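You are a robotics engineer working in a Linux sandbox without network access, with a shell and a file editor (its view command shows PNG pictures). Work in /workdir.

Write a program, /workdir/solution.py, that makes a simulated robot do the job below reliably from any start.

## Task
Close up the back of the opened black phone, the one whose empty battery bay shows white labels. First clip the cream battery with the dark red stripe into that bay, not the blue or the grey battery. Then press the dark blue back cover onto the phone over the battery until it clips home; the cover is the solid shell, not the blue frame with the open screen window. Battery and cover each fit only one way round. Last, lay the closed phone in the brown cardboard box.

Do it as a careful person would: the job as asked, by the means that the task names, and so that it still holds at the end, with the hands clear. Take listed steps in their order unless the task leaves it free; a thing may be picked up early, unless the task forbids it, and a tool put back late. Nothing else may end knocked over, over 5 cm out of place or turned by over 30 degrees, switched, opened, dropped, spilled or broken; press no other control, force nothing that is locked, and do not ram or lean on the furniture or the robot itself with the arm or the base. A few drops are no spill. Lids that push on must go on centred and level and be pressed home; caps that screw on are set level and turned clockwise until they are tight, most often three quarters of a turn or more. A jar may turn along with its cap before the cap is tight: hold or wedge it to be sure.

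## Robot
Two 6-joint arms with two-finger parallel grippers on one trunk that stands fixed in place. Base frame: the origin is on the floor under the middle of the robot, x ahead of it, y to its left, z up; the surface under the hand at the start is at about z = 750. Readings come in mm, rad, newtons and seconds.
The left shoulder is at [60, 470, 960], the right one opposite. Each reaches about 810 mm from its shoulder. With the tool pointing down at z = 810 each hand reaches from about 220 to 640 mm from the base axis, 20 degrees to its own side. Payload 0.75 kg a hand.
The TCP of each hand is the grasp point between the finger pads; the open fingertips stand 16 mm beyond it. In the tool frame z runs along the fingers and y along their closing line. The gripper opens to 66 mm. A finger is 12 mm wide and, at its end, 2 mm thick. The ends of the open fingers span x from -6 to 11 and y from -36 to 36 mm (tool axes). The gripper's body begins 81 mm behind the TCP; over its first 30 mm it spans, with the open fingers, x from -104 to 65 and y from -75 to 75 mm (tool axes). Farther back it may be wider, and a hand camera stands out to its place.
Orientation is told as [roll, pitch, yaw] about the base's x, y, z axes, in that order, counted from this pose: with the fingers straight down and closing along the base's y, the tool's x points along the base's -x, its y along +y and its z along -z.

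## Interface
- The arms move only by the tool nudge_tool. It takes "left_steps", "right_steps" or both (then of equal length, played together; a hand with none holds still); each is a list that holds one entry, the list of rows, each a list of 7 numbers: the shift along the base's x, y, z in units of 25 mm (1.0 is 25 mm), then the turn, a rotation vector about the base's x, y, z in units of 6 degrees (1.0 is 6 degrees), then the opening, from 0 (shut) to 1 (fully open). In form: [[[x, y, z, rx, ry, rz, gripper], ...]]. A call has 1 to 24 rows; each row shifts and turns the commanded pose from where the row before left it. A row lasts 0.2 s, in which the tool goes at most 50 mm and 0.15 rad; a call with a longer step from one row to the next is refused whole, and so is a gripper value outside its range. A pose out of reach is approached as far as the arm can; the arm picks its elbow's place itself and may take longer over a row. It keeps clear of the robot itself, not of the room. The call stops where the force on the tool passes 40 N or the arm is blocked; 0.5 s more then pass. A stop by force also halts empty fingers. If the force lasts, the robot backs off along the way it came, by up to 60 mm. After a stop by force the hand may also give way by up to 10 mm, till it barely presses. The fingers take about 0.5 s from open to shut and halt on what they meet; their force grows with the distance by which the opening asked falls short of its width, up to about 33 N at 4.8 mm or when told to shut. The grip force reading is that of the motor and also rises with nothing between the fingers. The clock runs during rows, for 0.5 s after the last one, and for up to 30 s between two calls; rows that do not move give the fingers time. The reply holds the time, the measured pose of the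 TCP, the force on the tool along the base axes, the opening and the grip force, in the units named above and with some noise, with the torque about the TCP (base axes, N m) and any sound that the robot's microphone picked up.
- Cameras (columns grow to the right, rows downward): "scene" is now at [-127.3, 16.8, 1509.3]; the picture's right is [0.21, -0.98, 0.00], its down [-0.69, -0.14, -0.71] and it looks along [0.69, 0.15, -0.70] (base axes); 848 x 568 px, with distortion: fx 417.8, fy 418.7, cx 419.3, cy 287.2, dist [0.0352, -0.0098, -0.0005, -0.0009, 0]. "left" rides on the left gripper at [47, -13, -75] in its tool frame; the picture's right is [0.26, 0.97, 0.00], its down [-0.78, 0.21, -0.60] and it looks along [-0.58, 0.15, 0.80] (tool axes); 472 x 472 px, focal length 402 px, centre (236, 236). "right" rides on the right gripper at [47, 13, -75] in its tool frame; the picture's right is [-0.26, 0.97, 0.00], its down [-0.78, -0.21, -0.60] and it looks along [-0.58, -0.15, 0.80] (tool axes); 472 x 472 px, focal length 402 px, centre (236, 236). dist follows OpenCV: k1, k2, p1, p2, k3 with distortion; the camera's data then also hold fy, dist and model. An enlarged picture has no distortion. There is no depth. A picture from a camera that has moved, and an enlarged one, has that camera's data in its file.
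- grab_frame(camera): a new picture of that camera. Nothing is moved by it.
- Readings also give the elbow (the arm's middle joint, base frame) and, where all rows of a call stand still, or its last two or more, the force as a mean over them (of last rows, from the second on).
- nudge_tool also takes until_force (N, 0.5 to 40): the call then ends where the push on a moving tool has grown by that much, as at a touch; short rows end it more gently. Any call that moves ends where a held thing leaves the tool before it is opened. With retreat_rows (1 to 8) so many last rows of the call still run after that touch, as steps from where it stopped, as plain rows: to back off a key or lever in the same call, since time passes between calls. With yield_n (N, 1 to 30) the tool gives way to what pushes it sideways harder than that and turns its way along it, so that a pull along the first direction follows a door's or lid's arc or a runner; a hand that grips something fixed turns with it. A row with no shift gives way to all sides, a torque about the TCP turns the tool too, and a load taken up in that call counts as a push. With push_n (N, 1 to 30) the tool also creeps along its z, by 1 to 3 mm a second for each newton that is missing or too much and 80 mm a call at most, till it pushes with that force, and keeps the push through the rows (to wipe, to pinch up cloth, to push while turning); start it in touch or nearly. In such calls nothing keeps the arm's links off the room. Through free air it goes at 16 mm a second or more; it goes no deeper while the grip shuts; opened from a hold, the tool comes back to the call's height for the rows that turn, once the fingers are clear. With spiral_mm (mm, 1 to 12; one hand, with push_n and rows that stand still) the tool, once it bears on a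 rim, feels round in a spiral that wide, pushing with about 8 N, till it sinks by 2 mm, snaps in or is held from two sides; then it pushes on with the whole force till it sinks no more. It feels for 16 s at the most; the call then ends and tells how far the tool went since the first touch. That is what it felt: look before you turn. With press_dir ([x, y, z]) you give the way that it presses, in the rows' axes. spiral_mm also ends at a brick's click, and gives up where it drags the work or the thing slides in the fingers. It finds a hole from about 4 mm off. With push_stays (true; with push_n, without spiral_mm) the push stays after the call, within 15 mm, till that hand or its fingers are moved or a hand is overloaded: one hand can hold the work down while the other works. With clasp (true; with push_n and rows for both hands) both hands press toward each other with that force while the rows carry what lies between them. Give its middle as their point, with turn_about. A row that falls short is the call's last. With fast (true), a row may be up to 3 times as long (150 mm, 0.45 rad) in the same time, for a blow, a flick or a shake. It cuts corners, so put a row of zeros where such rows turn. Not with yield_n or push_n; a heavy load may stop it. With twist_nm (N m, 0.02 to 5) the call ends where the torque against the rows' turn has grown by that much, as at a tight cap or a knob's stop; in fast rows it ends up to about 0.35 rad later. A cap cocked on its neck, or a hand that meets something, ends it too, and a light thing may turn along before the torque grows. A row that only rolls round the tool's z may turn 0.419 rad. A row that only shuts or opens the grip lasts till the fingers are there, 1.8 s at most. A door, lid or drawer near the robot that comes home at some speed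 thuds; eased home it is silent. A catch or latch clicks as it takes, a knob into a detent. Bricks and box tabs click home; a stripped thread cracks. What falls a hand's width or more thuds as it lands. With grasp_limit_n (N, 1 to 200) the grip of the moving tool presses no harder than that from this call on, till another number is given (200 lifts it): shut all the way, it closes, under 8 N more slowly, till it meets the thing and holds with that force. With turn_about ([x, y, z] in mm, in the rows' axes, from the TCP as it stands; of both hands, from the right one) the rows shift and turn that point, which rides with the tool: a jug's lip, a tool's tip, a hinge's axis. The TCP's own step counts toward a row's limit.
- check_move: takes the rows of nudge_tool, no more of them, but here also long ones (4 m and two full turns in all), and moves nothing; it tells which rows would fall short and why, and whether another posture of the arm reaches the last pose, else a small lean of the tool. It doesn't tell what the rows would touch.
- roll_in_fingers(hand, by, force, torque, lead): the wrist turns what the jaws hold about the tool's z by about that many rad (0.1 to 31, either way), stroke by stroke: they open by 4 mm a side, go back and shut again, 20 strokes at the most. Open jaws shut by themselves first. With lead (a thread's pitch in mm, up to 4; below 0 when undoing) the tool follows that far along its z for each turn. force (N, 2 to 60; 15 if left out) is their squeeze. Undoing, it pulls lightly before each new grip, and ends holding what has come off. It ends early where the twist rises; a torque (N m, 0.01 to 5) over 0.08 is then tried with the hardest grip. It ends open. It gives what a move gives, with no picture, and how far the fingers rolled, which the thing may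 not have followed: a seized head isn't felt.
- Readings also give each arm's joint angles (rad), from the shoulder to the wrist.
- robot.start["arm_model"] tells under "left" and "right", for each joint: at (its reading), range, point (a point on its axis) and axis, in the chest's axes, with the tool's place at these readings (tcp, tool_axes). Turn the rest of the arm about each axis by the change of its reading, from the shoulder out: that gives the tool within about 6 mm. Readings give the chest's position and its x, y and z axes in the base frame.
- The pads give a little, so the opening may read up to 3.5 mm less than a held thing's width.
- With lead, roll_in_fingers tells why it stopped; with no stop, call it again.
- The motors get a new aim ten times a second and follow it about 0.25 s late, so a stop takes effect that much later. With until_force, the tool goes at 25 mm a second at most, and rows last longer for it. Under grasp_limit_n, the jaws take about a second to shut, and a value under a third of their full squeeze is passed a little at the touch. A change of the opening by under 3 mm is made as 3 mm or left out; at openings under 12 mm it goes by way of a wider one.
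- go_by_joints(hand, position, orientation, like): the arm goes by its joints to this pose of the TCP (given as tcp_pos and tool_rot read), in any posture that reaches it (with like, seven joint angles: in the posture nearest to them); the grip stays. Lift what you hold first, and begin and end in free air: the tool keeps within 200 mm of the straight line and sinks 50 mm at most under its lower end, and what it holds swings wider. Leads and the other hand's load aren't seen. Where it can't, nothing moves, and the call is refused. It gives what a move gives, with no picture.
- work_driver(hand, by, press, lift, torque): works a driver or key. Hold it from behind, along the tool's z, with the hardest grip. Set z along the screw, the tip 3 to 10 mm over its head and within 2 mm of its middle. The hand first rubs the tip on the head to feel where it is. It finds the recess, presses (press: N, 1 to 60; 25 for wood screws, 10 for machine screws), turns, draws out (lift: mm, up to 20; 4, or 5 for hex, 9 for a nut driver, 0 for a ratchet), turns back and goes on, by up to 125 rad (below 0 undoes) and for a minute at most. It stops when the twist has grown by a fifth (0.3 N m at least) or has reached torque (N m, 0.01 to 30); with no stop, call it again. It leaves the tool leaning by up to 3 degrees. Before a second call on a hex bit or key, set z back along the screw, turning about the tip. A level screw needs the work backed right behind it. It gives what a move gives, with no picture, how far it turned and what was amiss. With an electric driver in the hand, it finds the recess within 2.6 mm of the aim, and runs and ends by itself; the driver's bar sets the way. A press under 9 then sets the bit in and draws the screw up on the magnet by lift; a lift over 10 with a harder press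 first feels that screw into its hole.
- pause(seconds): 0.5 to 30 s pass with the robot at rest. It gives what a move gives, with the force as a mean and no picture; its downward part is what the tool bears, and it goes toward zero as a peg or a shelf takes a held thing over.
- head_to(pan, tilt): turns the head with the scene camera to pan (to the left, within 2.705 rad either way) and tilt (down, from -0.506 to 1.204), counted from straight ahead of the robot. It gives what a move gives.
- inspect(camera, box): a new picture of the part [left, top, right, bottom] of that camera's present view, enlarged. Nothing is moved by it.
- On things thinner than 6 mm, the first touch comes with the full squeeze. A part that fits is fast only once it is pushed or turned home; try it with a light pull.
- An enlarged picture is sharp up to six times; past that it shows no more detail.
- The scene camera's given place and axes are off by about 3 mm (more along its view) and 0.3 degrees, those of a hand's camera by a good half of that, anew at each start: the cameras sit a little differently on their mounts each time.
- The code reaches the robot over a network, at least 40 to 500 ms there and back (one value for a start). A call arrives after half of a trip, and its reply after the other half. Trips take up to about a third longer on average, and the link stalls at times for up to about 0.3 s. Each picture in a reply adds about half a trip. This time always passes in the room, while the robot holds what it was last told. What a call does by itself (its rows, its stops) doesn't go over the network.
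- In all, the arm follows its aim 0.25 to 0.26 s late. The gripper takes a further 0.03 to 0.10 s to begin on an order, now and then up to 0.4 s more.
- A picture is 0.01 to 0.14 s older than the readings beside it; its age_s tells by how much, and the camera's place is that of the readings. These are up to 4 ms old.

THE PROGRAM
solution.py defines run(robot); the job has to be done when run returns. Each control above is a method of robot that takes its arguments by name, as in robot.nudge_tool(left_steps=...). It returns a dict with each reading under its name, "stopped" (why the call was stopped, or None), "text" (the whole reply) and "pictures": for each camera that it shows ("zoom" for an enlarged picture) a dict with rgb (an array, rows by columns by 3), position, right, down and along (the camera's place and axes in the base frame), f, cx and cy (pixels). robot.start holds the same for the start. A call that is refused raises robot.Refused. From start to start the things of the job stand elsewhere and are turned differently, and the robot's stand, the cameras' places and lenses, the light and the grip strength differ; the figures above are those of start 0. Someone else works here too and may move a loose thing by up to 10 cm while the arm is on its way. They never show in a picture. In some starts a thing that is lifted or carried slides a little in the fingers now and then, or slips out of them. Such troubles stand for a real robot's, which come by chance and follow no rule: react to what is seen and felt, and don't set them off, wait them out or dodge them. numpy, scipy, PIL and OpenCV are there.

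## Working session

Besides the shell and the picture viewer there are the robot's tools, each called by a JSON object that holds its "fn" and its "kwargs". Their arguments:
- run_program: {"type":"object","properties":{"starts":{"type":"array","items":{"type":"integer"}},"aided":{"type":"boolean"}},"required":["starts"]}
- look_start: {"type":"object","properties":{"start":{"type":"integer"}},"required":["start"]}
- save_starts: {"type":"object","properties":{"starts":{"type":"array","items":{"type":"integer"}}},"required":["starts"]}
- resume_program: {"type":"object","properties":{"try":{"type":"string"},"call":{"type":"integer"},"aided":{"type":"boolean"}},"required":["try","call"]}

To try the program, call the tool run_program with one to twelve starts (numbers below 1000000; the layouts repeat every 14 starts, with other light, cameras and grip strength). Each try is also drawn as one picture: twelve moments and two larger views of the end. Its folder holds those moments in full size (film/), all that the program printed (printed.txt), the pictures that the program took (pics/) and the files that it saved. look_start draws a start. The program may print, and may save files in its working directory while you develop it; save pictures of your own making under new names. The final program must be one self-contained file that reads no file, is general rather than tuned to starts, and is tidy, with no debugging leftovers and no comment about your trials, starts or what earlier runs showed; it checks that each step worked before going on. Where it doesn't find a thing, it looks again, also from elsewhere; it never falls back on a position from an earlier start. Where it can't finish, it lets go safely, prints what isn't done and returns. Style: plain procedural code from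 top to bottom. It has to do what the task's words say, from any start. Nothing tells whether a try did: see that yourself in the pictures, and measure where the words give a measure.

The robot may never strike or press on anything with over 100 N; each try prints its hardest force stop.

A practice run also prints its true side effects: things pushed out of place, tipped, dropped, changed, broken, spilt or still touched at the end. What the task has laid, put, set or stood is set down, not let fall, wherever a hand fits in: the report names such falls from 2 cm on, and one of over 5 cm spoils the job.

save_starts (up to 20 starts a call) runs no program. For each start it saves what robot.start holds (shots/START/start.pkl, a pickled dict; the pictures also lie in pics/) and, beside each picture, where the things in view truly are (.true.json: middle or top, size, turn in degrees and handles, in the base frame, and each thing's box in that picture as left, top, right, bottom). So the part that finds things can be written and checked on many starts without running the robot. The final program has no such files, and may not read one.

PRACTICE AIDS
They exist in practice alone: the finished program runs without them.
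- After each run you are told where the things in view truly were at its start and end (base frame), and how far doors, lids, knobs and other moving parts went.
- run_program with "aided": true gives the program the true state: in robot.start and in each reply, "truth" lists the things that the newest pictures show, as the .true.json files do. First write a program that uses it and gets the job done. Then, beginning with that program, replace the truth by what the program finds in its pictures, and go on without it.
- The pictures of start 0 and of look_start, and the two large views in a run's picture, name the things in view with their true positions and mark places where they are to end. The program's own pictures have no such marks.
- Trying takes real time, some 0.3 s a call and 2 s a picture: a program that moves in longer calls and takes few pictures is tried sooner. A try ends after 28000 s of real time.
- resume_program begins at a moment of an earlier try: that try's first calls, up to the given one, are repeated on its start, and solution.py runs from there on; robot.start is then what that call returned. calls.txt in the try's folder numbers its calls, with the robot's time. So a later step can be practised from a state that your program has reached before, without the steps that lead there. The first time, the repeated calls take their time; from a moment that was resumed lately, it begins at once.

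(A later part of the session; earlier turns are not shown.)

```bash
cd /workdir && cat src/a_*.py src/b_*.py
```

```text
"""Close up a keypad phone: clip in its battery, press on its back cover, lay it in the box.

Poses are 4x4 matrices in the base frame (mm). The head camera finds things, each hand's camera
measures them against its own fingers, and every step is looked at before the next one begins.
"""
import itertools

import cv2
import numpy as np
from numpy.linalg import inv, norm
from scipy import ndimage
from scipy.spatial.transform import Rotation

HANDS = ("left", "right")
SIDE = {"left": 1, "right": -1}
BENCH = 750.0
FULL_OPEN = 66.0
JOINTS = [0, 1, 3, 4, 5, 6]
DOWN = np.diag([-1.0, 1.0, -1.0, 1.0])
SLACK = np.array([0.8, 2.0, 3.0, 1.5, 3.0, 2.0]) / 1000   # a joint is not turned back for less than this (rad)
GIVE = np.array([0, 5.4, 3.8, 0, 0, 0]) / 1e6             # rad per N mm of shoulder and elbow
SAGGED = np.array([0, 5, 8, 0, -3.5, 0]) / 1000           # how the commands lead the joints after a stop (rad)
STRETCHED = 0.9                                           # elbow angle (rad) under which the arm is nearly straight

world = {"snaps": 0, "bodies": {}}
arms = {hand: {} for hand in HANDS}


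class Trouble(Exception):
    """A step went wrong; the text says how."""


# ---------------------------------------------------------------- geometry

def shift(x=0.0, y=0.0, z=0.0):
    pose = np.eye(4)
    pose[:3, 3] = x, y, z
    return pose


def spin(vector):
    pose = np.eye(4)
    pose[:3, :3] = Rotation.from_rotvec(vector).as_matrix()
    return pose


def turn(x=0.0, y=0.0, z=0.0):
    return spin(np.radians([x, y, z]))


def rotvec(pose):
    return Rotation.from_matrix(pose[:3, :3]).as_rotvec()


def apply(pose, points):
    return np.asarray(points, float) @ pose[:3, :3].T + pose[:3, 3]


def placed(position, pose):
    """The orientation of pose at another position."""
    result = pose.copy()
    result[:3, 3] = position
    return result


def yaw_of(pose):
    return np.degrees(np.arctan2(pose[1, 0], pose[0, 0]))


def tilt_of(pose):
    return np.degrees(np.arccos(np.clip(pose[2, 2], -1, 1)))


def level(pose):
    return placed(pose[:3, 3], turn(z=yaw_of(pose)))


def gap_between(goal, pose):
    """Shift (mm) and rotation vector (rad) that lead from pose to goal."""
    return np.r_[goal[:3, 3] - pose[:3, 3], rotvec(goal @ inv(pose))]


# ---------------------------------------------------------------- arms

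def call(name, **arguments):
    reply = getattr(world["robot"], name)(**arguments)
    if "left_tcp_pos" in reply:
        world["readings"] = reply
    world["snaps"] += "snap" in str(reply.get("heard", ""))
    return reply


def other(hand):
    return HANDS[1 - HANDS.index(hand)]


def reading(hand, name):
    return np.array(world["readings"][f"{hand}_{name}"])


def read_pose(hand):
    pose = shift(*reading(hand, "tcp_pos"))
    pose[:3, :3] = Rotation.from_euler("xyz", reading(hand, "tool_rot")).as_matrix()
    return pose @ DOWN


def tool_pose(hand):
    """The tool's pose, with the error of the read orientation taken out."""
    pose = read_pose(hand)
    return placed(pose[:3, 3], arms[hand]["skew"] @ pose)


def forward(hand, angles):
    """The read pose of the tool at these joint angles, and its Jacobian."""
    model = world["robot"].start["arm_model"][hand]
    chain = shift(*world["robot"].start["chest position"])
    axes, points = [], []
    for joint, angle in zip(JOINTS, angles):
        axis, point = np.array(model["axis"][joint]), np.array(model["point"][joint])
        axes.append(chain[:3, :3] @ axis)
        points.append(apply(chain, point))
        chain = chain @ shift(*point) @ spin(axis * (angle - model["at"][joint])) @ shift(*-point)
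    tool = shift(*model["tcp"])
    tool[:3, :3] = Rotation.from_matrix(np.transpose(model["tool_axes"])).as_matrix()
    tool = chain @ tool
    return tool, np.vstack([np.cross(axes, tool[:3, 3] - points).T, np.transpose(axes)])


def solve(hand, pose, angles):
    """Joint angles near the given ones for a read pose, or None if it is out of reach."""
    angles = np.array(angles, float)
    for _ in range(40):
        tool, jacobian = forward(hand, angles)
        step = np.linalg.lstsq(jacobian, gap_between(pose, tool), rcond=None)[0]
        angles += step / max(1.0, abs(step).max() / 0.3)
        if abs(step).max() < 1e-5:
            return angles
    return None


def joints_now(hand):
    angles = reading(hand, "joint angles")[JOINTS]
    exact = solve(hand, read_pose(hand), angles)
    return angles if exact is None else exact


def joints_for(hand, goal):
    """Joint angles that bring the tool to goal, clear of the trunk and with some travel to spare, or None."""
    model = world["robot"].start["arm_model"][hand]
    pose = placed(goal[:3, 3], inv(arms[hand]["skew"]) @ goal)
    knuckles = apply(pose, list(itertools.product((-8, 8), (-33, 33), [-65])))
    angles = solve(hand, pose, np.array(model["at"])[JOINTS])
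    if angles is None or knuckles[:, 0].min() < 208 - 0.3 * (goal[2, 3] - BENCH - 22):
        return None
    angles = (angles + np.pi) % (2 * np.pi) - np.pi
    low, high = np.array(model["range"])[JOINTS].T
    inside = np.all(angles > low + 0.03) and np.all(angles < high - 0.03)
    return angles if inside and angles[2] > 0.4 and angles[4] > 0.2 else None


def friction(hand, angles):
    """By how much each joint's command must lead the joint to keep it moving (rad)."""
    lever = abs(forward(hand, angles)[1][2, 1])
    return np.array([3.0, 2.8 + 0.0375 * lever, 8.0, 2.0, 3.5, 2.5]) / 1000


def send(hand, rows, **options):
    return call("nudge_tool", **{f"{hand}_steps": [[list(map(float, row)) for row in rows]]}, **options)


def still_rows(hand, count):
    return [[0.0] * 6 + [arms[hand]["opening"] / FULL_OPEN]] * count


def rows_between(hand, commands):
    """Rows that lead the commanded pose through these joint angles."""
    poses = [forward(hand, angles)[0] for angles in commands]
    rows = []
    for before, after in zip(poses, poses[1:]):
        step = gap_between(after, before)
        pieces = int(np.ceil(max(norm(step[:3]) / 48, norm(step[3:]) / 0.145, 1)))
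        rows += [[*step[:3] / 25 / pieces, *np.degrees(step[3:]) / 6 / pieces, arms[hand]["opening"] / FULL_OPEN]] * pieces
    return rows


def play(hand, rows):
    for index in range(0, len(rows), 24):
        stopped = send(hand, rows[index:index + 24])["stopped"]
        if stopped:
            arms[hand]["lead"] = SAGGED.copy()
            raise Trouble(f"the {hand} arm was stopped: {stopped}")


def way_to(hand, goal, pace):
    """Joint angles along the straight way to goal, about pace mm apart."""
    first, last = joints_now(hand), joints_for(hand, goal)
    if last is None:
        raise Trouble(f"the {hand} arm cannot reach {np.round(goal[:3, 3])}")
    origin = read_pose(hand)[:3, 3]
    swing = abs(last - first)[[0, 3, 4, 5]].sum()
    count = int(np.ceil(max(norm(goal[:3, 3] - origin) / pace, swing / min(0.13, 0.012 * pace), 2)))
    return [moved_to(hand, first + part * (last - first), origin + part * (goal[:3, 3] - origin))
            for part in np.arange(1, count + 1) / count]


def moved_to(hand, angles, position):
    """Joint angles that bring the tool to position, turned as it is at the given angles."""
    result = solve(hand, placed(position, forward(hand, angles)[0]), angles)
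    return angles if result is None else result


def in_turns(way):
    """The way, with shoulder and elbow taking turns where a nearly straight arm has them turn opposite ways.

    Their friction together would read as a force that stops the arm. The joint that lifts the hand goes first.
    """
    result = way[:1]
    for angles in way[1:]:
        step = angles - result[-1]
        if min(angles[2], result[-1][2]) > STRETCHED or step[1] * step[2] >= 0:
            result.append(angles)
            continue
        pieces = int(np.ceil(abs(step[2]) / 0.07))
        for _ in range(pieces):
            lifted, there = result[-1] + np.minimum(step, 0) * [0, 1, 1, 0, 0, 0] / pieces, result[-1] + step / pieces
            result += [lifted, lifted, there, there]
    return result


def follow(hand, way):
    """Go through a list of joint angles, leading every joint by its friction."""
    arm, first = arms[hand], joints_now(hand)
    width = friction(hand, way[-1])
    way, lead, dragged = in_turns([first] + way), arm["lead"], first
    commands = [first + lead]
    for previous, angles in zip(way, way[1:]):
        step = angles - dragged
        moving = abs(step) > np.where(step * lead > 0, 0.0006, SLACK)
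        lead = np.where(moving, np.sign(step) * width, np.clip(lead, -width, width))
        if angles[2] < STRETCHED and lead[1] * lead[2] < 0:
            # the joint that waits leans the same way as the one that moves, so that their frictions cancel in the reading
            leaning = np.sign(lead[1:3] @ moving[1:3]) * min(0.6, 3 * (STRETCHED - angles[2]))
            lead[1:3] = np.where(moving[1:3], lead[1:3], leaning * width[1:3])
            commands.append(previous + lead * [1, 0.5, 0.5, 1, 1, 1])
        dragged = np.where(moving, angles, dragged)
        commands.append(angles + lead)
    play(hand, rows_between(hand, commands) + still_rows(hand, 1))
    reached = joints_now(hand)
    arm["lead"] = np.where(abs(reached - first) > 0.012, lead, np.clip(way[-1] + lead - reached, -width, width))


def move(hand, goal, pace=22.0):
    follow(hand, way_to(hand, goal, pace))


def bear_down(hand, newtons):
    """Add about this much downward push. Only shoulder and elbow take part, so that the tip does not wander."""
    arm, first = arms[hand], joints_now(hand)
    push = -forward(hand, first)[1][2] * newtons * GIVE
    play(hand, rows_between(hand, [first + arm["lead"] + push * part for part in (0, 0.4, 0.8, 1)]) + still_rows(hand, 2))
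    arm["lead"] = arm["lead"] + push - (joints_now(hand) - first)
    return reading(hand, "contact_force")[2]


def ease_off(hand):
    """Take the push off, so that the hand stays where it is when the fingers open."""
    first = joints_now(hand)
    play(hand, rows_between(hand, [first + arms[hand]["lead"] * part for part in (1, 0.5, 0)]) + still_rows(hand, 1))
    arms[hand]["lead"] = first - joints_now(hand)


# ---------------------------------------------------------------- what things look like

# An edge's tint weighs red, green and blue so that the inner side of the edge comes out higher.
TINTS = np.array([[-1 / 3] * 3, [1 / 3] * 3, [0.5, 0.5, -1], [-0.8, -0.5, 1], [0.7, 0.5, -1.1],
                  [0, -1, 0], [0.8, 0, -0.8]])
DARK, LIGHT, CREAM, BLUE, WINDOW, RED, BROWN = range(7)
BAY = (-5.0, 49.0, -17.5, 17.5)


def rim(x0, x1, y0, y1, radius, z, gap=2.0):
    """Points round a rounded rectangle: a row holds a point, its outward normal and its tangent."""
    corners = np.array([(x1 - radius, y1 - radius), (x0 + radius, y1 - radius),
                        (x0 + radius, y0 + radius), (x1 - radius, y0 + radius)])
    rows = []
    for index, (first, last) in enumerate(zip(corners, np.roll(corners, -1, axis=0))):
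        side = np.pi / 2 * (index + 1)
        count = int(round(norm(last - first) / gap))
        spots = [(first, side - np.pi / 12 * step) for step in (5, 3, 1) if radius]
        spots += [(first + (step + 1) / (count + 1) * (last - first), side) for step in range(count)]
        for spot, angle in spots:
            cos, sin = np.cos(angle), np.sin(angle)
            rows.append([spot[0] + radius * cos, spot[1] + radius * sin, z, cos, sin, 0, -sin, cos, 0])
    return np.array(rows)


def stroke(first, last, normal):
    """Rows like those of rim for a straight edge."""
    way = np.subtract(last, first)
    return np.array([[*(first + part * way), *normal, *way / norm(way)] for part in np.linspace(0.1, 0.9, 12)])


def facing(edge, x=None, but_x=None):
    """The part of a rim whose normal has (x) or has not (but_x) this x component."""
    return edge[abs(edge[:, 3] - x) < 0.5] if x else edge[abs(edge[:, 3] - but_x) > 0.5]


def model_of(size, *edges):
    """Each edge is (part, when it shows, tint, rim). The origin is the middle of the top face."""
    rows = np.vstack([edge[3] for edge in edges])
    part, shows, tint = (np.concatenate([[edge[field]] * len(edge[3]) for edge in edges]) for field in range(3))
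    rows[:, 5] += (shows == "upper") * 1.0 - (shows == "lower")
    return {"size": size, "points": rows[:, :3], "normals": rows[:, 3:6], "tangents": rows[:, 6:],
            "part": part, "shows": shows, "tint": tint}


PHONE_BODY = [("body", "upper", DARK, rim(-57, 57, -23.5, 23.5, 6.3, 0)),
              ("body", "lower", DARK, rim(-57, 57, -23.5, 23.5, 6.3, -10))]
BATTERY_MARKS = [("stripe", "always", RED, rim(-23.22, 25.3, -15.56, -6.37, 0, 0)),
                 ("cap", "always", LIGHT, facing(rim(-24.13, 26.5, -16.9, 16.9, 0, 0), x=-1))]
BATTERY_FACES = [edge for outline, face, z in (("upper", "above", -0.4), ("lower", "below", -4.6)) for edge in (
    ("body", outline, CREAM, facing(rim(-24.1, 26.3, -16.8, 16.8, 0, z), but_x=-1)),
    ("cap", outline, DARK, facing(rim(-26.4, 26.3, -16.8, 16.8, 0, z, 3), x=-1)),
    ("cap", face, LIGHT, facing(rim(-24.1, 26.3, -16.8, 16.8, 0, z, 3), x=-1)))]
BATTERY_CORNERS = [(part, shows, tint, stroke((x, 16.8 * side, -1), (x, 16.8 * side, -4), (np.sign(x), side * out, 0))[::3])
                   for side in (-1, 1) for part, shows, tint, x, out in (
                       ("body", "corner", CREAM, 26.3, 1), ("cap", "corner", DARK, -26.4, 1))]
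COVER = [("body", "upper", BLUE, rim(-59.26, 59.26, -25.73, 25.73, 8.2, 0.45)),
         ("body", "lower", BLUE, rim(-59.13, 59.13, -25.6, 25.6, 8.1, -7.7)),
         *[("windows", shows, WINDOW, rim(*window, z)) for shows, z in (("front", 0), ("back", -0.65))
           for window in ((-52.93, -27.2, -19.78, 3.87, 5.3), (-52.91, -29.21, 12.52, 21.34, 3.2))]]
BATTERY_HOME = shift(22, 0, -0.2)
COVER_HOME = shift(0, 0, 1.5)
MODELS = {
    "phone": model_of(
        (114, 47, 10.5), *PHONE_BODY,
        ("bay", "bay wall", DARK, rim(*BAY, 0, 0)),
        ("label", "bay floor", LIGHT, rim(25.9, 46.1, -15.1, 15.1, 0, -5.7)),
        ("plates", "bay floor", LIGHT, rim(5, 22.1, 1.45, 15.05, 0, -5.7, 3)),
        ("plates", "bay floor", LIGHT, rim(5, 22.1, -15.05, -1.45, 0, -5.7, 3))),
    "plain phone": model_of((114, 47, 10.5), *PHONE_BODY),
    "loaded phone": model_of(
        (114, 47, 10.5), *PHONE_BODY,
        *[(part, shows, tint, rows + np.r_[BATTERY_HOME[:3, 3], np.zeros(6)]) for part, shows, tint, rows in BATTERY_MARKS],
        ("battery", "always", CREAM, facing(rim(-4.5, 48.5, -17, 17, 0, -0.4), but_x=-1))),
    "battery": model_of(
        (53, 34, 5), *BATTERY_MARKS,
        ("body", "upper", CREAM, facing(rim(-26.5, 26.26, -16.83, 16.93, 0, -1.5), but_x=-1)),
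        ("body", "lower", CREAM, facing(rim(-26.5, 26.26, -16.83, 16.93, 0, -3.9), but_x=-1))),
    "tumbled battery": model_of((53, 34, 5), *BATTERY_FACES, *BATTERY_CORNERS),
    "cover": model_of((119, 51.5, 7), *COVER),
    "closed phone": model_of((119, 51.5, 12), *COVER),
    "box": model_of(
        (200, 170, 60),
        ("body", "upper", BROWN, rim(-100, 100, -85, 85, 0, 0, 5)),
        ("body", "lower", BROWN, rim(-100, 100, -85, 85, 0, -60, 5))),
    "open fingers": model_of((12, 71, 0), *[edge for side in (-1, 1) for edge in (
        ("tips", "always", DARK, stroke((8.1, 33 * side, 16.4), (-1.67, 33 * side, 16.4), (0, -side, 1))),
        ("insides", "always", DARK, stroke((-1.67, 33 * side, 16.4), (-9.02, 35.1 * side, -3.6), (0, -side, 0))),
        ("outsides", "always", DARK, stroke((8.1, 35.5 * side, 16.4), (12, 44.6 * side, -3.6), (0, side, 0))))]),
}


def corners_of(size, margin=0.0):
    length, width, height = size
    return np.array([[x * (length / 2 + margin), y * (width / 2 + margin), z]
                     for x in (-1, 1) for y in (-1, 1) for z in (margin, -height)])


def size_of(name):
    return np.array(MODELS[name]["size"], float)


def finger_corners(side, opening, margin=0.0):
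    """Corners of a finger's last 60 mm, in the tool's frame."""
    inner = opening / 2 - margin
    return np.array([[x, side * y, z] for z, xs, ys in (
        (16.4 + margin, (-1.7 - margin, 8.1 + margin), (inner, inner + 2.5 + 2 * margin)),
        (-43.6, (-24 - margin, 20 + margin), (inner, inner + 30 + 2 * margin))) for x in xs for y in ys])


# ---------------------------------------------------------------- pictures

def camera_pose(picture):
    pose = shift(*picture["position"])
    pose[:3, :3] = Rotation.from_matrix(np.transpose([picture[axis] for axis in ("right", "down", "along")])).as_matrix()
    return pose


def view_of(picture, pose):
    rgb = picture["rgb"].astype(np.float32)
    return {"rgb": rgb, "pose": pose, "f": picture["f"], "centre": np.array([picture["cx"], picture["cy"]]),
            "hidden": np.zeros(rgb.shape[:2], np.uint8)}


def project(view, points):
    local = apply(inv(view["pose"]), points)
    return view["centre"] + view["f"] * local[..., :2] / np.maximum(local[..., 2:], 1.0)


def on_plane(view, points, height):
    """Where the lines of sight through the points meet the level plane at this height (x, y)."""
    sight = view["pose"][:3, 3] - points
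    return (points + sight * (height - points[:, 2:]) / sight[:, 2:])[:, :2]


def sample(image, pixels, outside=0):
    """The image's values at an array of pixel places that has two leading axes."""
    places = (pixels - 0.5).astype(np.float32)
    return cv2.remap(image, places[..., 0], places[..., 1], cv2.INTER_LINEAR,
                     borderMode=cv2.BORDER_CONSTANT, borderValue=(outside,) * 3)


def hide(view, corners):
    """Mark the part of the picture that the body with these corners covers."""
    cv2.fillConvexPoly(view["hidden"], cv2.convexHull(project(view, corners).astype(np.int32)), 255)


def showing(view, model, pose):
    """Which of the model's edge points can be seen, as far as the thing's own shape goes."""
    points, shows = model["points"], model["shows"]
    sight = apply(inv(pose), view["pose"][:3, 3]) - points
    shares = sight * model["normals"] / norm(sight, axis=1, keepdims=True)
    toward, above = shares[:, 0] + shares[:, 1], sight[:, 2] / norm(sight, axis=1)
    x, y, _ = (points - sight * points[:, 2:] / sight[:, 2:]).T
    through_bay = (x > BAY[0] + 0.7) & (x < BAY[1] - 0.7) & (abs(y) < BAY[3] - 0.7)
    rules = {"upper": toward * above < 0, "lower": toward * np.sign(above) > 0.02, "corner": shares[:, 0] * shares[:, 1] < 0,
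             "above": above > 0.15, "below": above < -0.15, "front": toward > 0.02, "back": toward < 0,
             "bay wall": toward < -0.12, "bay floor": through_bay}
    return np.select([shows == rule for rule in rules], list(rules.values()), True)


def find_edges(view, points, tangents, normals, tints, reach):
    """Search reach mm to both sides of each edge point for a step in its tint.

    Gives the normals of the planes of sight through the steps, which points are in view, and which have a step.
    """
    pixels = project(view, points)
    along = project(view, points + 0.5 * tangents) - pixels
    along /= norm(along, axis=1, keepdims=True) + 1e-9
    across = along[:, ::-1] * [-1, 1]
    across *= np.sign(np.sum(across * (project(view, points + 0.5 * normals) - pixels), axis=1, keepdims=True))
    span = max(2.0, reach * view["f"] / np.median(norm(points - view["pose"][:3, 3], axis=1)))
    steps = np.arange(-span - 4, span + 4.01, 0.5)
    line = pixels[:, None] + steps[:, None] * across[:, None]
    colours = np.mean([sample(view["rgb"], line + side * along[:, None]) for side in range(-2, 3)], axis=0)
    slopes = -2 * ndimage.gaussian_filter1d(colours, 1.6, axis=1, order=1)
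    slope = np.einsum("nsc,nc->ns", slopes, TINTS[tints])
    slope = np.where(tints[:, None] == WINDOW, np.maximum(slope, abs(slopes.mean(axis=2)) / 2), slope)
    slope, steps = slope[:, 7:-7], steps[7:-7]
    peaks = (slope[:, 1:-1] > slope[:, :-2]) & (slope[:, 1:-1] >= slope[:, 2:])
    merit = np.where(peaks, slope[:, 1:-1], 0) * np.exp(-0.5 * (steps[1:-1] / span) ** 2)
    best = merit.argmax(axis=1) + 1
    before, peak, after = (slope[np.arange(len(points)), best + step] for step in (-1, 0, 1))
    offset = steps[best] + np.clip(0.25 * (before - after) / np.minimum(before - 2 * peak + after, -1e-6), -0.5, 0.5)
    rays = np.c_[(pixels + offset[:, None] * across - view["centre"]) / view["f"], np.ones(len(points))]
    planes = np.cross(rays, np.c_[along, np.zeros(len(points))]) @ view["pose"][:3, :3].T
    in_view = sample(view["hidden"], line[:, [0, len(line[0]) // 2, -1]], outside=255).max(axis=1) == 0
    return planes / (norm(planes, axis=1, keepdims=True) + 1e-9), in_view, in_view & (merit.max(axis=1) > 0) & (peak > 2.5)


def fit(view, name, guess, loose, reaches, start=None):
    """The pose that lays the model's edges on the picture's, and for each part in view the share that matches.

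    loose tells how far off the guess may be: mm along and degrees about the thing's own axes.
    """
    model, pose, eye = MODELS[name], guess if start is None else start, view["pose"][:3, 3]
    axes = np.kron(np.eye(2), guess[:3, :3])
    stiffness = axes / np.r_[loose[:3], np.radians(loose[3:])] ** 2 @ axes.T
    grain = norm(guess[:3, 3] - eye) / view["f"]
    for reach in reaches:
        planes, in_view, found = find_edges(view, apply(pose, model["points"]), model["tangents"] @ pose[:3, :3].T,
                                            model["normals"] @ pose[:3, :3].T, model["tint"], reach)
        in_view &= showing(view, model, pose)
        found &= in_view
        scale = max(reach / 3, 0.5 * grain)
        for _ in range(5):
            points = apply(pose, model["points"])
            misses = np.sum(planes * (points - eye), axis=1)
            weights = found / (scale ** 2 + misses ** 2) / 4
            jacobian = np.c_[planes, np.cross(points - pose[:3, 3], planes)]
            step = np.linalg.solve(jacobian.T * weights @ jacobian + stiffness,
                                   stiffness @ gap_between(guess, pose) - jacobian.T @ (weights * misses))
            pose = placed(pose[:3, 3] + step[:3], spin(step[3:]) @ pose)
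    matched = found & (abs(misses) < max(0.35, grain, reaches[-1] / 2))
    shares = {}
    for part in set(model["part"]):
        visible = in_view[model["part"] == part].sum()
        if part == "body" or visible >= 12:
            shares[part] = matched[model["part"] == part].sum() / max(20 if part == "body" else 1, visible)
    return pose, shares


def search(view, name, middle, half, yaws, grain, count=3, attitude=np.eye(4)):
    """Likely poses of a thing within half (x, y) of middle, turned from attitude by one of the yaws, the best first."""
    model = MODELS[name]
    border = int(np.ceil((norm(model["size"][:2]) / 2 + model["size"][2] * 1.2) / grain))
    inner = np.ceil(np.divide(half, grain)).astype(int)
    xs, ys = (middle[axis] + grain * np.arange(-inner[axis] - border, inner[axis] + border + 1) for axis in (0, 1))
    pixels = project(view, np.stack(np.broadcast_arrays(xs[:, None], ys, middle[2]), axis=-1))
    blur = 0.5 * grain * view["f"] / norm(middle - view["pose"][:3, 3])
    plane = cv2.GaussianBlur(sample(cv2.GaussianBlur(view["rgb"], (0, 0), blur), pixels), (0, 0), 0.7)
    clear = cv2.erode((sample(view["hidden"], pixels, outside=255) == 0).astype(np.uint8), np.ones((5, 5)))
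    responses = {}
    for tint in set(model["tint"]):
        dx, dy = np.gradient(plane @ TINTS[tint].astype(np.float32))
        for way in range(24):
            drop = -dx * np.cos(way * np.pi / 12) - dy * np.sin(way * np.pi / 12)
            response = np.clip(drop / (np.hypot(dx, dy) + 4), 0, 1) ** 3
            responses[tint, way] = cv2.dilate(np.where(clear, response, 0.15).astype(np.float32), np.ones((2, 2)))
    scores = np.zeros((len(yaws), *(2 * inner + 1)), np.float32)
    for score, yaw in zip(scores, yaws):
        pose = shift(*middle) @ turn(z=yaw) @ attitude
        seen = showing(view, model, pose)
        points, ahead, beside = (on_plane(view, apply(pose, (model["points"] + step)[seen]), middle[2])
                                 for step in (0, model["tangents"], model["normals"]))
        across = (ahead - points)[:, ::-1] * [-1, 1]
        across *= np.sign(np.sum(across * (beside - points), axis=1, keepdims=True))
        cells = np.rint((points - middle[:2]) / grain + 0.5)
        ways = np.rint(np.arctan2(across[:, 1], across[:, 0]) * 12 / np.pi).astype(int) % 24
        for (row, column), tint, way in zip(np.clip(cells.astype(int) + border, 0, 2 * border), model["tint"][seen], ways):
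            score += responses[tint, way][row:row + score.shape[0], column:column + score.shape[1]]
        score /= seen.sum()
    peaks = np.argwhere(scores == ndimage.maximum_filter(scores, (5, 9, 9), mode="nearest"))
    peaks = peaks[np.argsort(-scores[tuple(peaks.T)])[:count]]
    return [shift(xs[row + border], ys[column + border], middle[2]) @ turn(z=yaws[index]) @ attitude
            for index, row, column in peaks]
```

```bash
cd /workdir && cat src/c_*.py src/d_*.py
```

```text
# ---------------------------------------------------------------- what stands where

TRUNK = (shift(0, 0, 860), np.array([400.0, 1200, 860]))


def remember(name, pose):
    """Keep a thing's place as a block (pose of its top, size); the box is kept as its four walls."""
    if name == "box":
        for side in (-1, 1):
            world["bodies"][f"box end {side}"] = (pose @ shift(x=97.5 * side), np.array([5.0, 170, 60]))
            world["bodies"][f"box side {side}"] = (pose @ shift(y=82.5 * side), np.array([200.0, 5, 60]))
    else:
        world["bodies"][name.split()[-1]] = (pose, size_of(name))


def remember_stand(name, pose):
    """A part that lies level well above the bench has something under it."""
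    _, width, height = size_of(name)
    if lowest(name, pose) > BENCH + 20 and tilt_of(pose) < 4:
        world["bodies"][f"{name} stand"] = (level(pose) @ shift(z=-height), np.array([58, width + 4, 45]))


def forget(name):
    world["bodies"].pop(name.split()[-1], None)


def bodies_but(*names):
    return [body for name, body in world["bodies"].items() if name not in names]


def lowest(name, pose):
    return apply(pose, corners_of(size_of(name)))[:, 2].min()


def bodies_round(name, pose):
    """All but the thing itself and the stand that it lies on."""
    own = name.split()[-1]
    return bodies_but(own, f"{own} stand") if lowest(name, pose) > BENCH + 20 else bodies_but(own)


def column(name):
    """The space over and under a thing, as a block."""
    pose, size = world["bodies"][name]
    return shift(z=100) @ level(pose), size + [0, 0, 200]


def clearance(points, bodies):
    """The least distance of the points (the last but one axis) from these blocks."""
    least = np.full(np.shape(points)[:-2], 1000.0)
    for pose, size in bodies:
        local = apply(inv(pose), points) + [0, 0, size[2] / 2]
        least = np.minimum(least, norm(np.maximum(abs(local) - size / 2, 0), axis=-1).min(axis=-1))
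    return least


def outline(name):
    """Points round the lower edge of a thing."""
    length, width, height = size_of(name)
    return rim(-length / 2, length / 2, -width / 2, width / 2, 3, -height, 9)[:, :3]


def gripper_points(opening):
    """Points on the fingers and under the rail, the block and the camera of a gripper, in the tool's frame."""
    points = [[x, side * (opening / 2 + thickness), 16.4 - up] for up in range(0, 80, 10) for side in (-1, 1)
              for x in (-1.7 - 0.37 * up, 3.2, 8.1 + 0.3 * up) for thickness in (0, 2.5 + 0.455 * up)]
    for x0, x1, y, z in ((-30, 30, 75, -81), (-104, -42, 27, -92), (42, 65, 26, -66)):
        points += itertools.product(np.linspace(x0, x1, 6), np.linspace(-y, y, y // 5), [z])
    return np.array(points)


# ---------------------------------------------------------------- finding things

FAR_OFF = [30, 30, 30, 6, 6, 10]
NEAR_BY = [10, 10, 8, 4, 4, 8]
ON_BENCH = [8, 8, 0.7, 0.4, 0.4, 6]
STEADY = [4, 4, 2, 0.4, 0.4, 1.5]
KNOWN = [1.5, 1.5, 1.5, 0.5, 0.5, 0.7]
BY_SIDES = [6, 0.4, 4, 0.8, 8, 0.5]
BY_ENDS = [0.4, 6, 4, 8, 0.8, 0.5]
NEAR_AREA = (np.array([350.0, 20.0]), np.array([140.0, 250.0]))
FAR_AREA = (np.array([580.0, 0.0]), np.array([170.0, 250.0]))
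SIDE_AREAS = [(np.array([400.0, 380.0 * side]), np.array([200.0, 150.0])) for side in (1, -1)]
TIPPED = [turn(), *(turn(x=angle) for angle in (15, -15, 30, -30)), *(turn(y=angle) for angle in (12, -12, 25, -25))]
TUMBLED = [*(turn(x=angle) for angle in (180, 90, 60, 120, 30, 150)), *(turn(y=angle) for angle in (90, -90, 60, -60, 35, -35))]
ATTITUDES = {"box": [turn()], "tumbled battery": TUMBLED, "cover": TIPPED + [turn(x=180), turn(x=55), turn(x=-55)]}


def merit_of(shares):
    return np.average(list(shares.values()), weights=[1 + (part == "body") for part in shares])


def head_view(corners):
    """An enlarged picture from the head camera that takes in these points."""
    pixels = project(world["head"], corners)
    limit = np.array(world["head"]["rgb"].shape[1::-1])
    box = np.r_[np.clip(pixels.min(axis=0), 0, limit - 20), np.clip(pixels.max(axis=0), 20, limit)]
    picture = call("inspect", camera="scene", box=[int(edge) for edge in box])["pictures"]["zoom"]
    return view_of(picture, camera_pose(picture))


def area_view(area):
    """An enlarged picture of an area (middle, half size) of the bench."""
    middle, half = area
    return head_view([[*(middle + (half + 30) * [x, y]), z] for x in (-1, 1) for y in (-1, 1) for z in (BENCH, BENCH + 50)])


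def hide_arm(view, hand):
    """Mark the part of a head camera's picture that the arm and its load cover."""
    tool, elbow = tool_pose(hand), reading(hand, "elbow")
    cube = 45 * np.array(list(itertools.product((-1, 1), repeat=3)))
    wrist = apply(tool, [0, 0, -200])
    hide(view, np.vstack([apply(tool, gripper_points(FULL_OPEN)), wrist + cube]))
    hide(view, np.vstack([wrist + cube, elbow + cube]))
    if arms[hand]["load"]:
        hide(view, apply(tool @ arms[hand]["held"], corners_of(size_of(arms[hand]["load"]), 6)))


def hide_box(view, name):
    """The view with the box's walls marked, if it is the closed phone that is sought: it may lie behind them."""
    for body, (pose, size) in world["bodies"].items():
        if name == "closed phone" and body.startswith("box"):
            hide(view, apply(pose, corners_of(size, 2)))
    return view


def hand_view(hand):
    """A picture from the hand's camera, placed by the corrected pose of the tool, with the fingers masked."""
    arm = arms[hand]
    picture = call("grab_frame", camera=hand)["pictures"][hand]
    tool = camera_pose(picture) @ inv(arm["given mount"])
    tool = placed(tool[:3, 3], arm["skew"] @ tool)
    view = view_of(picture, tool @ arm["mount"])
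    view["tool"] = tool
    for side in (-1, 1):
        hide(view, apply(tool, finger_corners(side, reading(hand, "opening"), 0.8)))
    return view


def calibrate(hand):
    """Find where the camera really sits on the hand from how it sees the open fingers."""
    arm = arms[hand]
    view = view_of(call("grab_frame", camera=hand)["pictures"][hand], arm["given mount"])
    fits = [fit(view, "open fingers", shift(z=depth), [3, 3, 3, 0.05, 0.05, 0.05], (5, 4, 3, 2, 1.2, 0.8, 0.5))
            for depth in (0, -3, 3)]
    fingers, shares = max(fits, key=lambda entry: merit_of(entry[1]))
    arm["mount"] = inv(fingers) @ arm["given mount"]
    log("calibrated", hand, merit_of(shares))
    return merit_of(shares) > 0.85


def colour_at(view, pose, xs, ys, zs=(0, 0)):
    spots = apply(pose, [list(itertools.product(*(np.linspace(*span, 7) for span in (xs, ys, zs))))])
    return np.median(sample(view["rgb"], project(view, spots))[0], axis=0) + 1


def has_colours(view, name, pose):
    """Tell the cream battery with its red stripe and the blue cover from things of like shape."""
    if name == "battery":
        cream, stripe = colour_at(view, pose, (-18, 24), (-4, 15)), colour_at(view, pose, (-20, 24), (-14, -8))
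        return cream[0] > 1.03 * cream[2] and cream[1] > 1.25 * stripe[1] and stripe[0] / stripe[1] > 1.12 * cream[0] / cream[1]
    if name == "tumbled battery":
        cream = colour_at(view, pose, (-18, 24), (-15, 15), (-4, -1))
        return 1.1 < cream[0] / cream[2] < 1.7 and cream[0] < 1.25 * cream[1] and cream[1] > 0.75 * np.median(view["rgb"])
    if name in ("cover", "closed phone"):
        shell = colour_at(view, pose, (-20, 50), (-20, 20))
        return shell[2] > 1.25 * shell[0]
    return True


def spot(view, name, area):
    """The pose of a thing that lies in the area, level or not, or None."""
    big = name == "box"
    middle = np.array([*area[0], BENCH + (60 if big else 22)])
    best, best_merit = None, 0.68
    for attitude in ATTITUDES.get(name, TIPPED):
        for guess in search(view, name, middle, area[1], np.arange(0, 360, 4), 4 if big else 2, 4, attitude):
            pose, shares = fit(view, name, guess, [10, 10, 4, 3, 3, 10] if big else FAR_OFF,
                               (10, 6, 4, 3, 2) if big else (4, 3, 2, 1.2, 0.8, 0.8))
            if merit_of(shares) > best_merit and BENCH - 15 < pose[2, 3] < BENCH + 80 and has_colours(view, name, pose):
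                best, best_merit = pose, merit_of(shares)
                note(view, name, pose, shares)
        if best_merit > 0.8:
            break
    return best


def locate(view, name, guess, loose, span):
    """The best fit of a thing in a hand's picture, from the guess, a search span mm round it, and shaken starts."""
    guesses = [guess]
    for rise in (0, -9, 9) if span else ():
        guesses += search(view, name, guess[:3, 3] + [0, 0, rise], (span, span), np.arange(-15, 16, 3), 1.5, 2,
                          placed([0, 0, 0], guess))
    fits = [(*fit(view, name, start, loose, (5, 4, 3, 2, 1.2, 0.8, 0.5)), start) for start in guesses]
    pose, shares, guess = max(fits, key=lambda entry: merit_of(entry[1]))
    sight = (pose[:3, 3] - view["pose"][:3, 3]) / norm(pose[:3, 3] - view["pose"][:3, 3])
    for shake in np.random.default_rng(0).normal(size=(24, 7)):
        if merit_of(shares) > 0.97:
            break
        jolt = shake[:6] * np.minimum(loose, 3) / 2
        start = shift(*sight * shake[6] * min(loose[2], 3)) @ pose @ shift(*jolt[:3]) @ turn(*jolt[3:])
        other = fit(view, name, guess, loose, (2.5, 1.8, 1.2, 0.8, 0.5), start)
        if merit_of(other[1]) > merit_of(shares) + 0.02:
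            pose, shares = other
    return pose, shares


def look(hand, name, guess, loose=NEAR_BY, span=0, held=None, least=0.6):
    """Where the hand's camera sees a thing, and the view; held is the name and grip of what blocks the view."""
    view = hand_view(hand)
    if held:
        hide(view, apply(view["tool"] @ held[1], corners_of(size_of(held[0]), 1.0)))
    pose, shares = locate(view, name, guess, loose, span)
    note(view, name, pose, shares, (guess, loose, span))
    if merit_of(shares) < least:
        raise Trouble(f"the {name} is not where the {hand} hand expects it")
    return pose, view


def learn_skew(hand, view, seen, lying):
    """Correct the tool's orientation so that a thing seen in the view lies as it is known to; gives its new pose."""
    change = shift(*view["tool"][:3, 3]) @ placed([0, 0, 0], lying @ inv(seen)) @ shift(*-view["tool"][:3, 3])
    arms[hand]["skew"] = placed([0, 0, 0], change) @ arms[hand]["skew"]
    return change @ seen
```

```bash
cd /workdir && cat src/e_*.py
```

```text
# ---------------------------------------------------------------- handling

def grip_at(x, depth, turned=False, lean=0.0):
    """The tool's pose in a thing's frame, with the fingertips astride it at x and depth mm under its top."""
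    return shift(x, 0, -depth) @ turn(z=180 * turned) @ turn(y=lean) @ shift(3.2, 0, 16.4) @ DOWN


def outward(hand, pose):
    way = pose[:2, 3] - [60, 470 * SIDE[hand]]
    return way / norm(way)


def before(hand, goal, height):
    """A pose on the slanting way down to goal, along which no joint has to turn back."""
    x, y = outward(hand, goal)
    return shift(*height * np.array([-0.35 * x - 0.2 * y * SIDE[hand], -0.35 * y + 0.2 * x * SIDE[hand]])) @ goal @ shift(z=-height)


def set_opening(hand, opening):
    arms[hand]["opening"] = min(opening, FULL_OPEN)
    play(hand, still_rows(hand, 2))


def rise(hand, height, pace=10.0):
    move(hand, shift(z=height) @ tool_pose(hand), pace)


def park(hand):
    """Take the empty hand up and out of the head camera's view."""
    rest = shift(250, SIDE[hand] * 330, 960) @ DOWN
    if norm(tool_pose(hand)[:3, 3] - rest[:3, 3]) > 40:
        if tool_pose(hand)[2, 3] < BENCH + 90:
            rise(hand, BENCH + 110 - tool_pose(hand)[2, 3], 20)
        move(hand, rest, 35)


def lookouts(name):
    """Views in which to seek a thing, each with its area: with the head first, then with each hand from above."""
    for area in ([FAR_AREA, NEAR_AREA] if name == "box" else [NEAR_AREA, FAR_AREA]) + SIDE_AREAS:
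        yield area_view(area), area
    for hand in HANDS:
        set_opening(hand, FULL_OPEN)
        for x, yaw, lean in ((180, 0, 0), (320, 0, 0), (520, 180 - 30 * SIDE[hand], 32)):
            if joints_for(hand, tool := shift(x, SIDE[hand] * 90, 950) @ turn(z=yaw) @ turn(y=lean) @ DOWN) is not None:
                move(hand, tool, 35)
                yield hand_view(hand), (np.array([x + 80.0, SIDE[hand] * 90]), np.array([130.0, 130.0]))
        park(hand)


def find(name):
    """Seek a thing with both hands out of the way."""
    for hand in HANDS:
        park(hand)
    for view, area in lookouts(name):
        for model in [name] + ["tumbled battery"] * (name == "battery"):
            pose = spot(hide_box(view, name), model, area)
            if pose is None:
                continue
            if name != "box" and "tool" not in view:
                view = hide_box(head_view(apply(pose, corners_of(size_of(name), 15))), name)
                pose, shares = locate(view, model, pose, FAR_OFF, 0)
                note(view, model, pose, shares, tag=true_pose(name))
            if 40 < tilt_of(pose) < 140:
                ray = pose[:3, 3] - view["pose"][:3, 3]
                pose = shift(*ray * (BENCH - lowest(name, pose)) / ray[2]) @ pose
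            remember(name, pose)
            return pose
    raise Trouble(f"the {name} is nowhere to be seen")


def width_in(name, grip):
    return abs(grip[:3, 1]) @ size_of(name)


def finger_room(hand, tool, opening, bodies):
    """How far the gripper keeps from these bodies on its slanting way down to tool."""
    return clearance(np.vstack([apply(before(hand, tool, height), gripper_points(opening)) for height in (3, 12, 24, 40)]), bodies)


def choose_grip(name, pose, goal, depth, hands, turns, spread=(0, -0.12, 0.12, -0.24, 0.24, -0.34, 0.34)):
    """The hand and grip that bring a thing from pose to goal with the fingers clear, or None; the first hand is preferred."""
    length, width, _ = size_of(name)
    options = []
    for hand, turned, x in itertools.product(hands, turns, length * np.array(spread)):
        grip = grip_at(x, depth, turned)
        stops = [joints_for(hand, stop) for stop in (pose @ grip, before(hand, pose @ grip, 45), shift(z=5) @ goal @ grip)]
        room = finger_room(hand, pose @ grip, min(width + 15, FULL_OPEN), bodies_round(name, pose))
        if room > 2 and all(stop is not None for stop in stops) and abs(pose[2, 1]) < 0.25 and pose[2, 2] > 0.85:
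            cost = 4 * hands.index(hand) + 2 * abs(stops[2][5] - stops[0][5]) + 0.15 * abs(x) + 2 * max(0, 10 - room)
            options.append((cost + 40 * max(0, 0.8 - stops[0][2]), hand, grip))
    return min(options, key=lambda option: option[0])[1:] if options else None


def sight(hand, name, pose, tool, opening=FULL_OPEN):
    """Bring the open hand to the pose tool and find there a thing that lies about at pose."""
    set_opening(hand, opening)
    if tool_pose(hand)[2, 3] < BENCH + 70:
        rise(hand, BENCH + 85 - tool_pose(hand)[2, 3], 20)
    move(hand, tool, 30)
    seen, view = look(hand, name, pose, span=25)
    if norm(seen[:3, 3] - pose[:3, 3]) > 24 or norm(rotvec(seen @ inv(pose))) > 0.3:
        raise Trouble(f"the {name} has been moved")
    if name.endswith("phone") and tilt_of(pose) < 3 and tilt_of(seen) < 8:
        return learn_skew(hand, view, seen, level(pose))
    return seen


def pick_up(hand, name, pose, grip, tolerance):
    """Take a thing that lies about at pose; tolerance is how far the fingers may be off the grip (tool axes)."""
    width = width_in(name, grip)
    pose = sight(hand, name, pose, before(hand, pose @ grip, 55) @ shift(x=max(0, size_of(name)[0] / 2 - 35)), width + 15)
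    for _ in range(6):
        for height in (22, 9, 0):
            move(hand, before(hand, pose @ grip, height), 5)
            pose, view = look(hand, name, pose)
        miss = (inv(pose @ grip) @ view["tool"])[:3, 3]
        log("miss", miss)
        if np.all(abs(miss) < tolerance):
            break
        move(hand, before(hand, pose @ grip, 35), 10)
    else:
        raise Trouble(f"the fingers do not come to the right place at the {name}")
    arms[hand].update(load=name, held=inv(grip @ shift(miss[0], 0, miss[2])), width=width)
    forget(name)
    set_opening(hand, 0)
    if abs(reading(hand, "opening") + 1 - width) > 3.5:
        set_opening(hand, width + 15)
        arms[hand]["load"] = None
        raise Trouble(f"the fingers missed the {name}")
    rise(hand, 16, 6)
    return in_hand(hand)


def holds(hand):
    return arms[hand]["load"] is not None and reading(hand, "opening") > arms[hand]["width"] - 5


def in_hand(hand):
    """Measure anew how the load sits in the fingers: its pose in the tool's frame."""
    arm = arms[hand]
    if not holds(hand):
        raise Trouble(f"the {arm['load']} has slipped out of the fingers")
    pose, view = look(hand, arm["load"], tool_pose(hand) @ arm["held"], BY_SIDES if abs(arm["held"][1, 1]) > 0.7 else BY_ENDS)
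    arm["held"] = inv(view["tool"]) @ pose
    return arm["held"]


def carry(hand, goal):
    """Bring the tool with its load to goal, no higher than it takes to clear what stands in the way."""
    arm = arms[hand]
    way = [joints_now(hand)] + way_to(hand, goal, 16)
    points = np.vstack([apply(arm["held"], outline(arm["load"])), gripper_points(reading(hand, "opening"))])
    heights = np.arange(0, 130, 4)
    needs = []
    for angles in way:
        pose = forward(hand, angles)[0]
        lifted = apply(placed(pose[:3, 3], arm["skew"] @ pose), points) + heights[:, None, None] * [0, 0, 1]
        blocked = (clearance(lifted, bodies_but()) < 11) | (lifted[..., 2].min(axis=1) < BENCH + 11)
        needs.append(heights[blocked].max(initial=-4) + 4)
    steps = np.arange(len(way))
    lifts = (needs - 12 * np.maximum(abs(steps[:, None] - steps) - 1, 0)).max(axis=1)
    stops = [(way[0], lift) for lift in range(12, lifts[0], 12)] + list(zip(way, lifts))
    stops += [(way[-1], lift) for lift in range(0, lifts[-1], 12)[::-1]]
    follow(hand, [moved_to(hand, angles, forward(hand, angles)[0][:3, 3] + [0, 0, lift]) for angles, lift in stops])


def press(hand, most):
    """Bear down until something snaps or the hand stands with a push of most newtons, then ease off."""
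    snaps = world["snaps"]
    for _ in range(25):
        height = tool_pose(hand)[2, 3]
        push = bear_down(hand, 3.0)
        log("press", reading(hand, "contact_force"), tool_pose(hand)[:3, 3])
        standing = height - tool_pose(hand)[2, 3] < 1.0
        if (push >= most and standing) or norm(reading(hand, "contact_force")) > 32 or world["snaps"] > snaps:
            break
    ease_off(hand)


def let_go(hand, wider=12.0):
    set_opening(hand, reading(hand, "opening") + wider)
    arms[hand]["load"] = None
    rise(hand, 24, 8)


def set_down(hand, place):
    """Lay the load down at place, with the fingers pointing straight down."""
    arm = arms[hand]
    tool = place @ inv(arm["held"])
    tool = placed(tool[:3, 3], turn(z=np.degrees(np.arctan2(-tool[0, 1], tool[1, 1]))) @ DOWN)
    tool = shift(z=BENCH - lowest(arm["load"], tool @ arm["held"])) @ tool
    carry(hand, before(hand, tool, 18))
    move(hand, before(hand, tool, 3), 5)
    press(hand, 8)
    let_go(hand)


def shove(hand, start, stride):
    """Lower the nearly shut fingers to the pose start and push along stride."""
    set_opening(hand, 14)
    for height in (25, 0):
        move(hand, before(hand, start, height), 8)
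    move(hand, shift(*stride) @ start, 3)
    rise(hand, 25, 8)


def push_clear(name, pose):
    """Push a thing that gives the fingers no hold out into the open, along or across its length."""
    others, points = bodies_round(name, pose), apply(pose, outline(name))
    middle, axis = points.mean(axis=0), pose[:3, np.argmin(abs(pose[2, :2]))]
    options = []
    for hand, quarter, yaw, distance in itertools.product(HANDS, range(0, 360, 90), range(0, 360, 90), (45, 80)):
        frame = shift(*middle) @ turn(z=np.degrees(np.arctan2(axis[1], axis[0])) + quarter)
        stride = distance * frame[:3, 0]
        start = frame @ shift(apply(inv(frame), points)[:, 0].min() - 15) @ turn(z=yaw) @ grip_at(0, -1)
        stops = [joints_for(hand, stop) for stop in (start, shift(*stride) @ start)]
        if all(stop is not None and stop[2] > 0.75 for stop in stops):
            hand_room = min(finger_room(hand, shift(*part * stride) @ start, 14, others) for part in (0, 0.5, 1))
            rooms = [clearance(points + part * stride, others) for part in (0, 0.2, 0.5, 1)]
            astray = np.maximum(0, abs(middle[:2] + stride[:2] - [300, 0]) - [40, 200]).sum()
            cost = (astray - min(rooms[3], 30) + 8 * max(0, min(rooms[0], 8) - min(rooms[1:]))
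                    + 6 * max(0, 8 - hand_room) + 0.1 * distance + abs(stops[0][5]))
            options.append((cost, hand, start, stride, frame @ turn(z=yaw) @ grip_at(-20, -55)))
    if not options:
        raise Trouble(f"no hand reaches the {name}")
    cost, hand, start, stride, lookout = min(options, key=lambda option: option[0])
    log("push clear", name, hand, round(cost), stride, start[:3, 3])
    seen = sight(hand, name, pose, lookout)
    shove(hand, shift(*(seen - pose)[:3, 3]) @ start, stride)


def edge_grips(name, pose):
    """Grips at the upper edge of a part that lies any way up, the handiest first: (hand, grip, quarter, lean).

    quarter turns the part's frame so that this edge lies at +x; lean is that of the tool in the turned frame.
    """
    options = []
    for hand, quarter, turned, back in itertools.product(HANDS, range(0, 360, 90), (False, True), (0, 20, 40)):
        frame = pose @ turn(z=quarter)
        length, width, height = abs(turn(z=quarter)[:3, :3]) @ size_of(name)
        slope = (np.degrees(np.arctan2(frame[2, 0], frame[2, 2])) + 90) % 360 - 90
        if width > 56 or abs(frame[2, 1]) > 0.45 or not -10 < slope < 190 or back != 20 * np.clip((slope - 100) // 25, 0, 2):
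            continue
        depth = 4 * frame[2, 0] ** 2 + (0.3 if height < 6 else 1.5) - back / 20
        grip = turn(z=quarter) @ shift(length / 2 - 6, 0, -height / 2) @ turn(y=slope - back) @ grip_at(0, depth, turned)
        stops = [joints_for(hand, before(hand, pose @ grip, up)) for up in (0, 55)]
        room = finger_room(hand, pose @ grip, min(width + 15, FULL_OPEN), bodies_round(name, pose) + [TRUNK])
        if room > 1 and all(stop is not None and stop[2] > 0.75 for stop in stops):
            options.append((2 * max(0, 10 - room) + 30 * abs(frame[2, 1]) + abs(stops[0][5]), hand, grip, quarter, slope - back))
    return [option[1:] for option in sorted(options, key=lambda option: option[0])]


def swing_down(name, hand, grip, quarter, lean, place):
    """The tool's poses that stand a part on its far edge and lower it toward lying face up at place, or None."""
    length, _, height = abs(turn(z=quarter)[:3, :3]) @ size_of(name)
    hinge = place @ turn(z=quarter) @ shift(-length / 2, 0, -height)
    first = np.clip(lean - 35, 0, 72)
    held = shift(length / 2, 0, height) @ turn(z=-quarter) @ grip
    tools = [placed(apply(hinge @ turn(y=-slope), [length - 6, 0, height / 2]), hinge @ turn(y=-first) @ shift())
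             @ shift(6 - length, 0, -height / 2) @ held for slope in np.linspace(first, min(first, 15), 8)]
    bodies = bodies_but(name.split()[-1]) + [TRUNK]
    fits = []
    for tool in tools:
        points = apply(tool, gripper_points(FULL_OPEN))
        if clearance(points, bodies) < 8 or points[gripper_points(0)[:, 2] < -60, 2].min() < BENCH + 12:
            break
        fits.append(tool)
    stops = [joints_for(hand, tool) for tool in fits + [shift(z=40) @ tools[0]]]
    return fits if fits and all(stop is not None and stop[2] > 0.75 for stop in stops) else None
```

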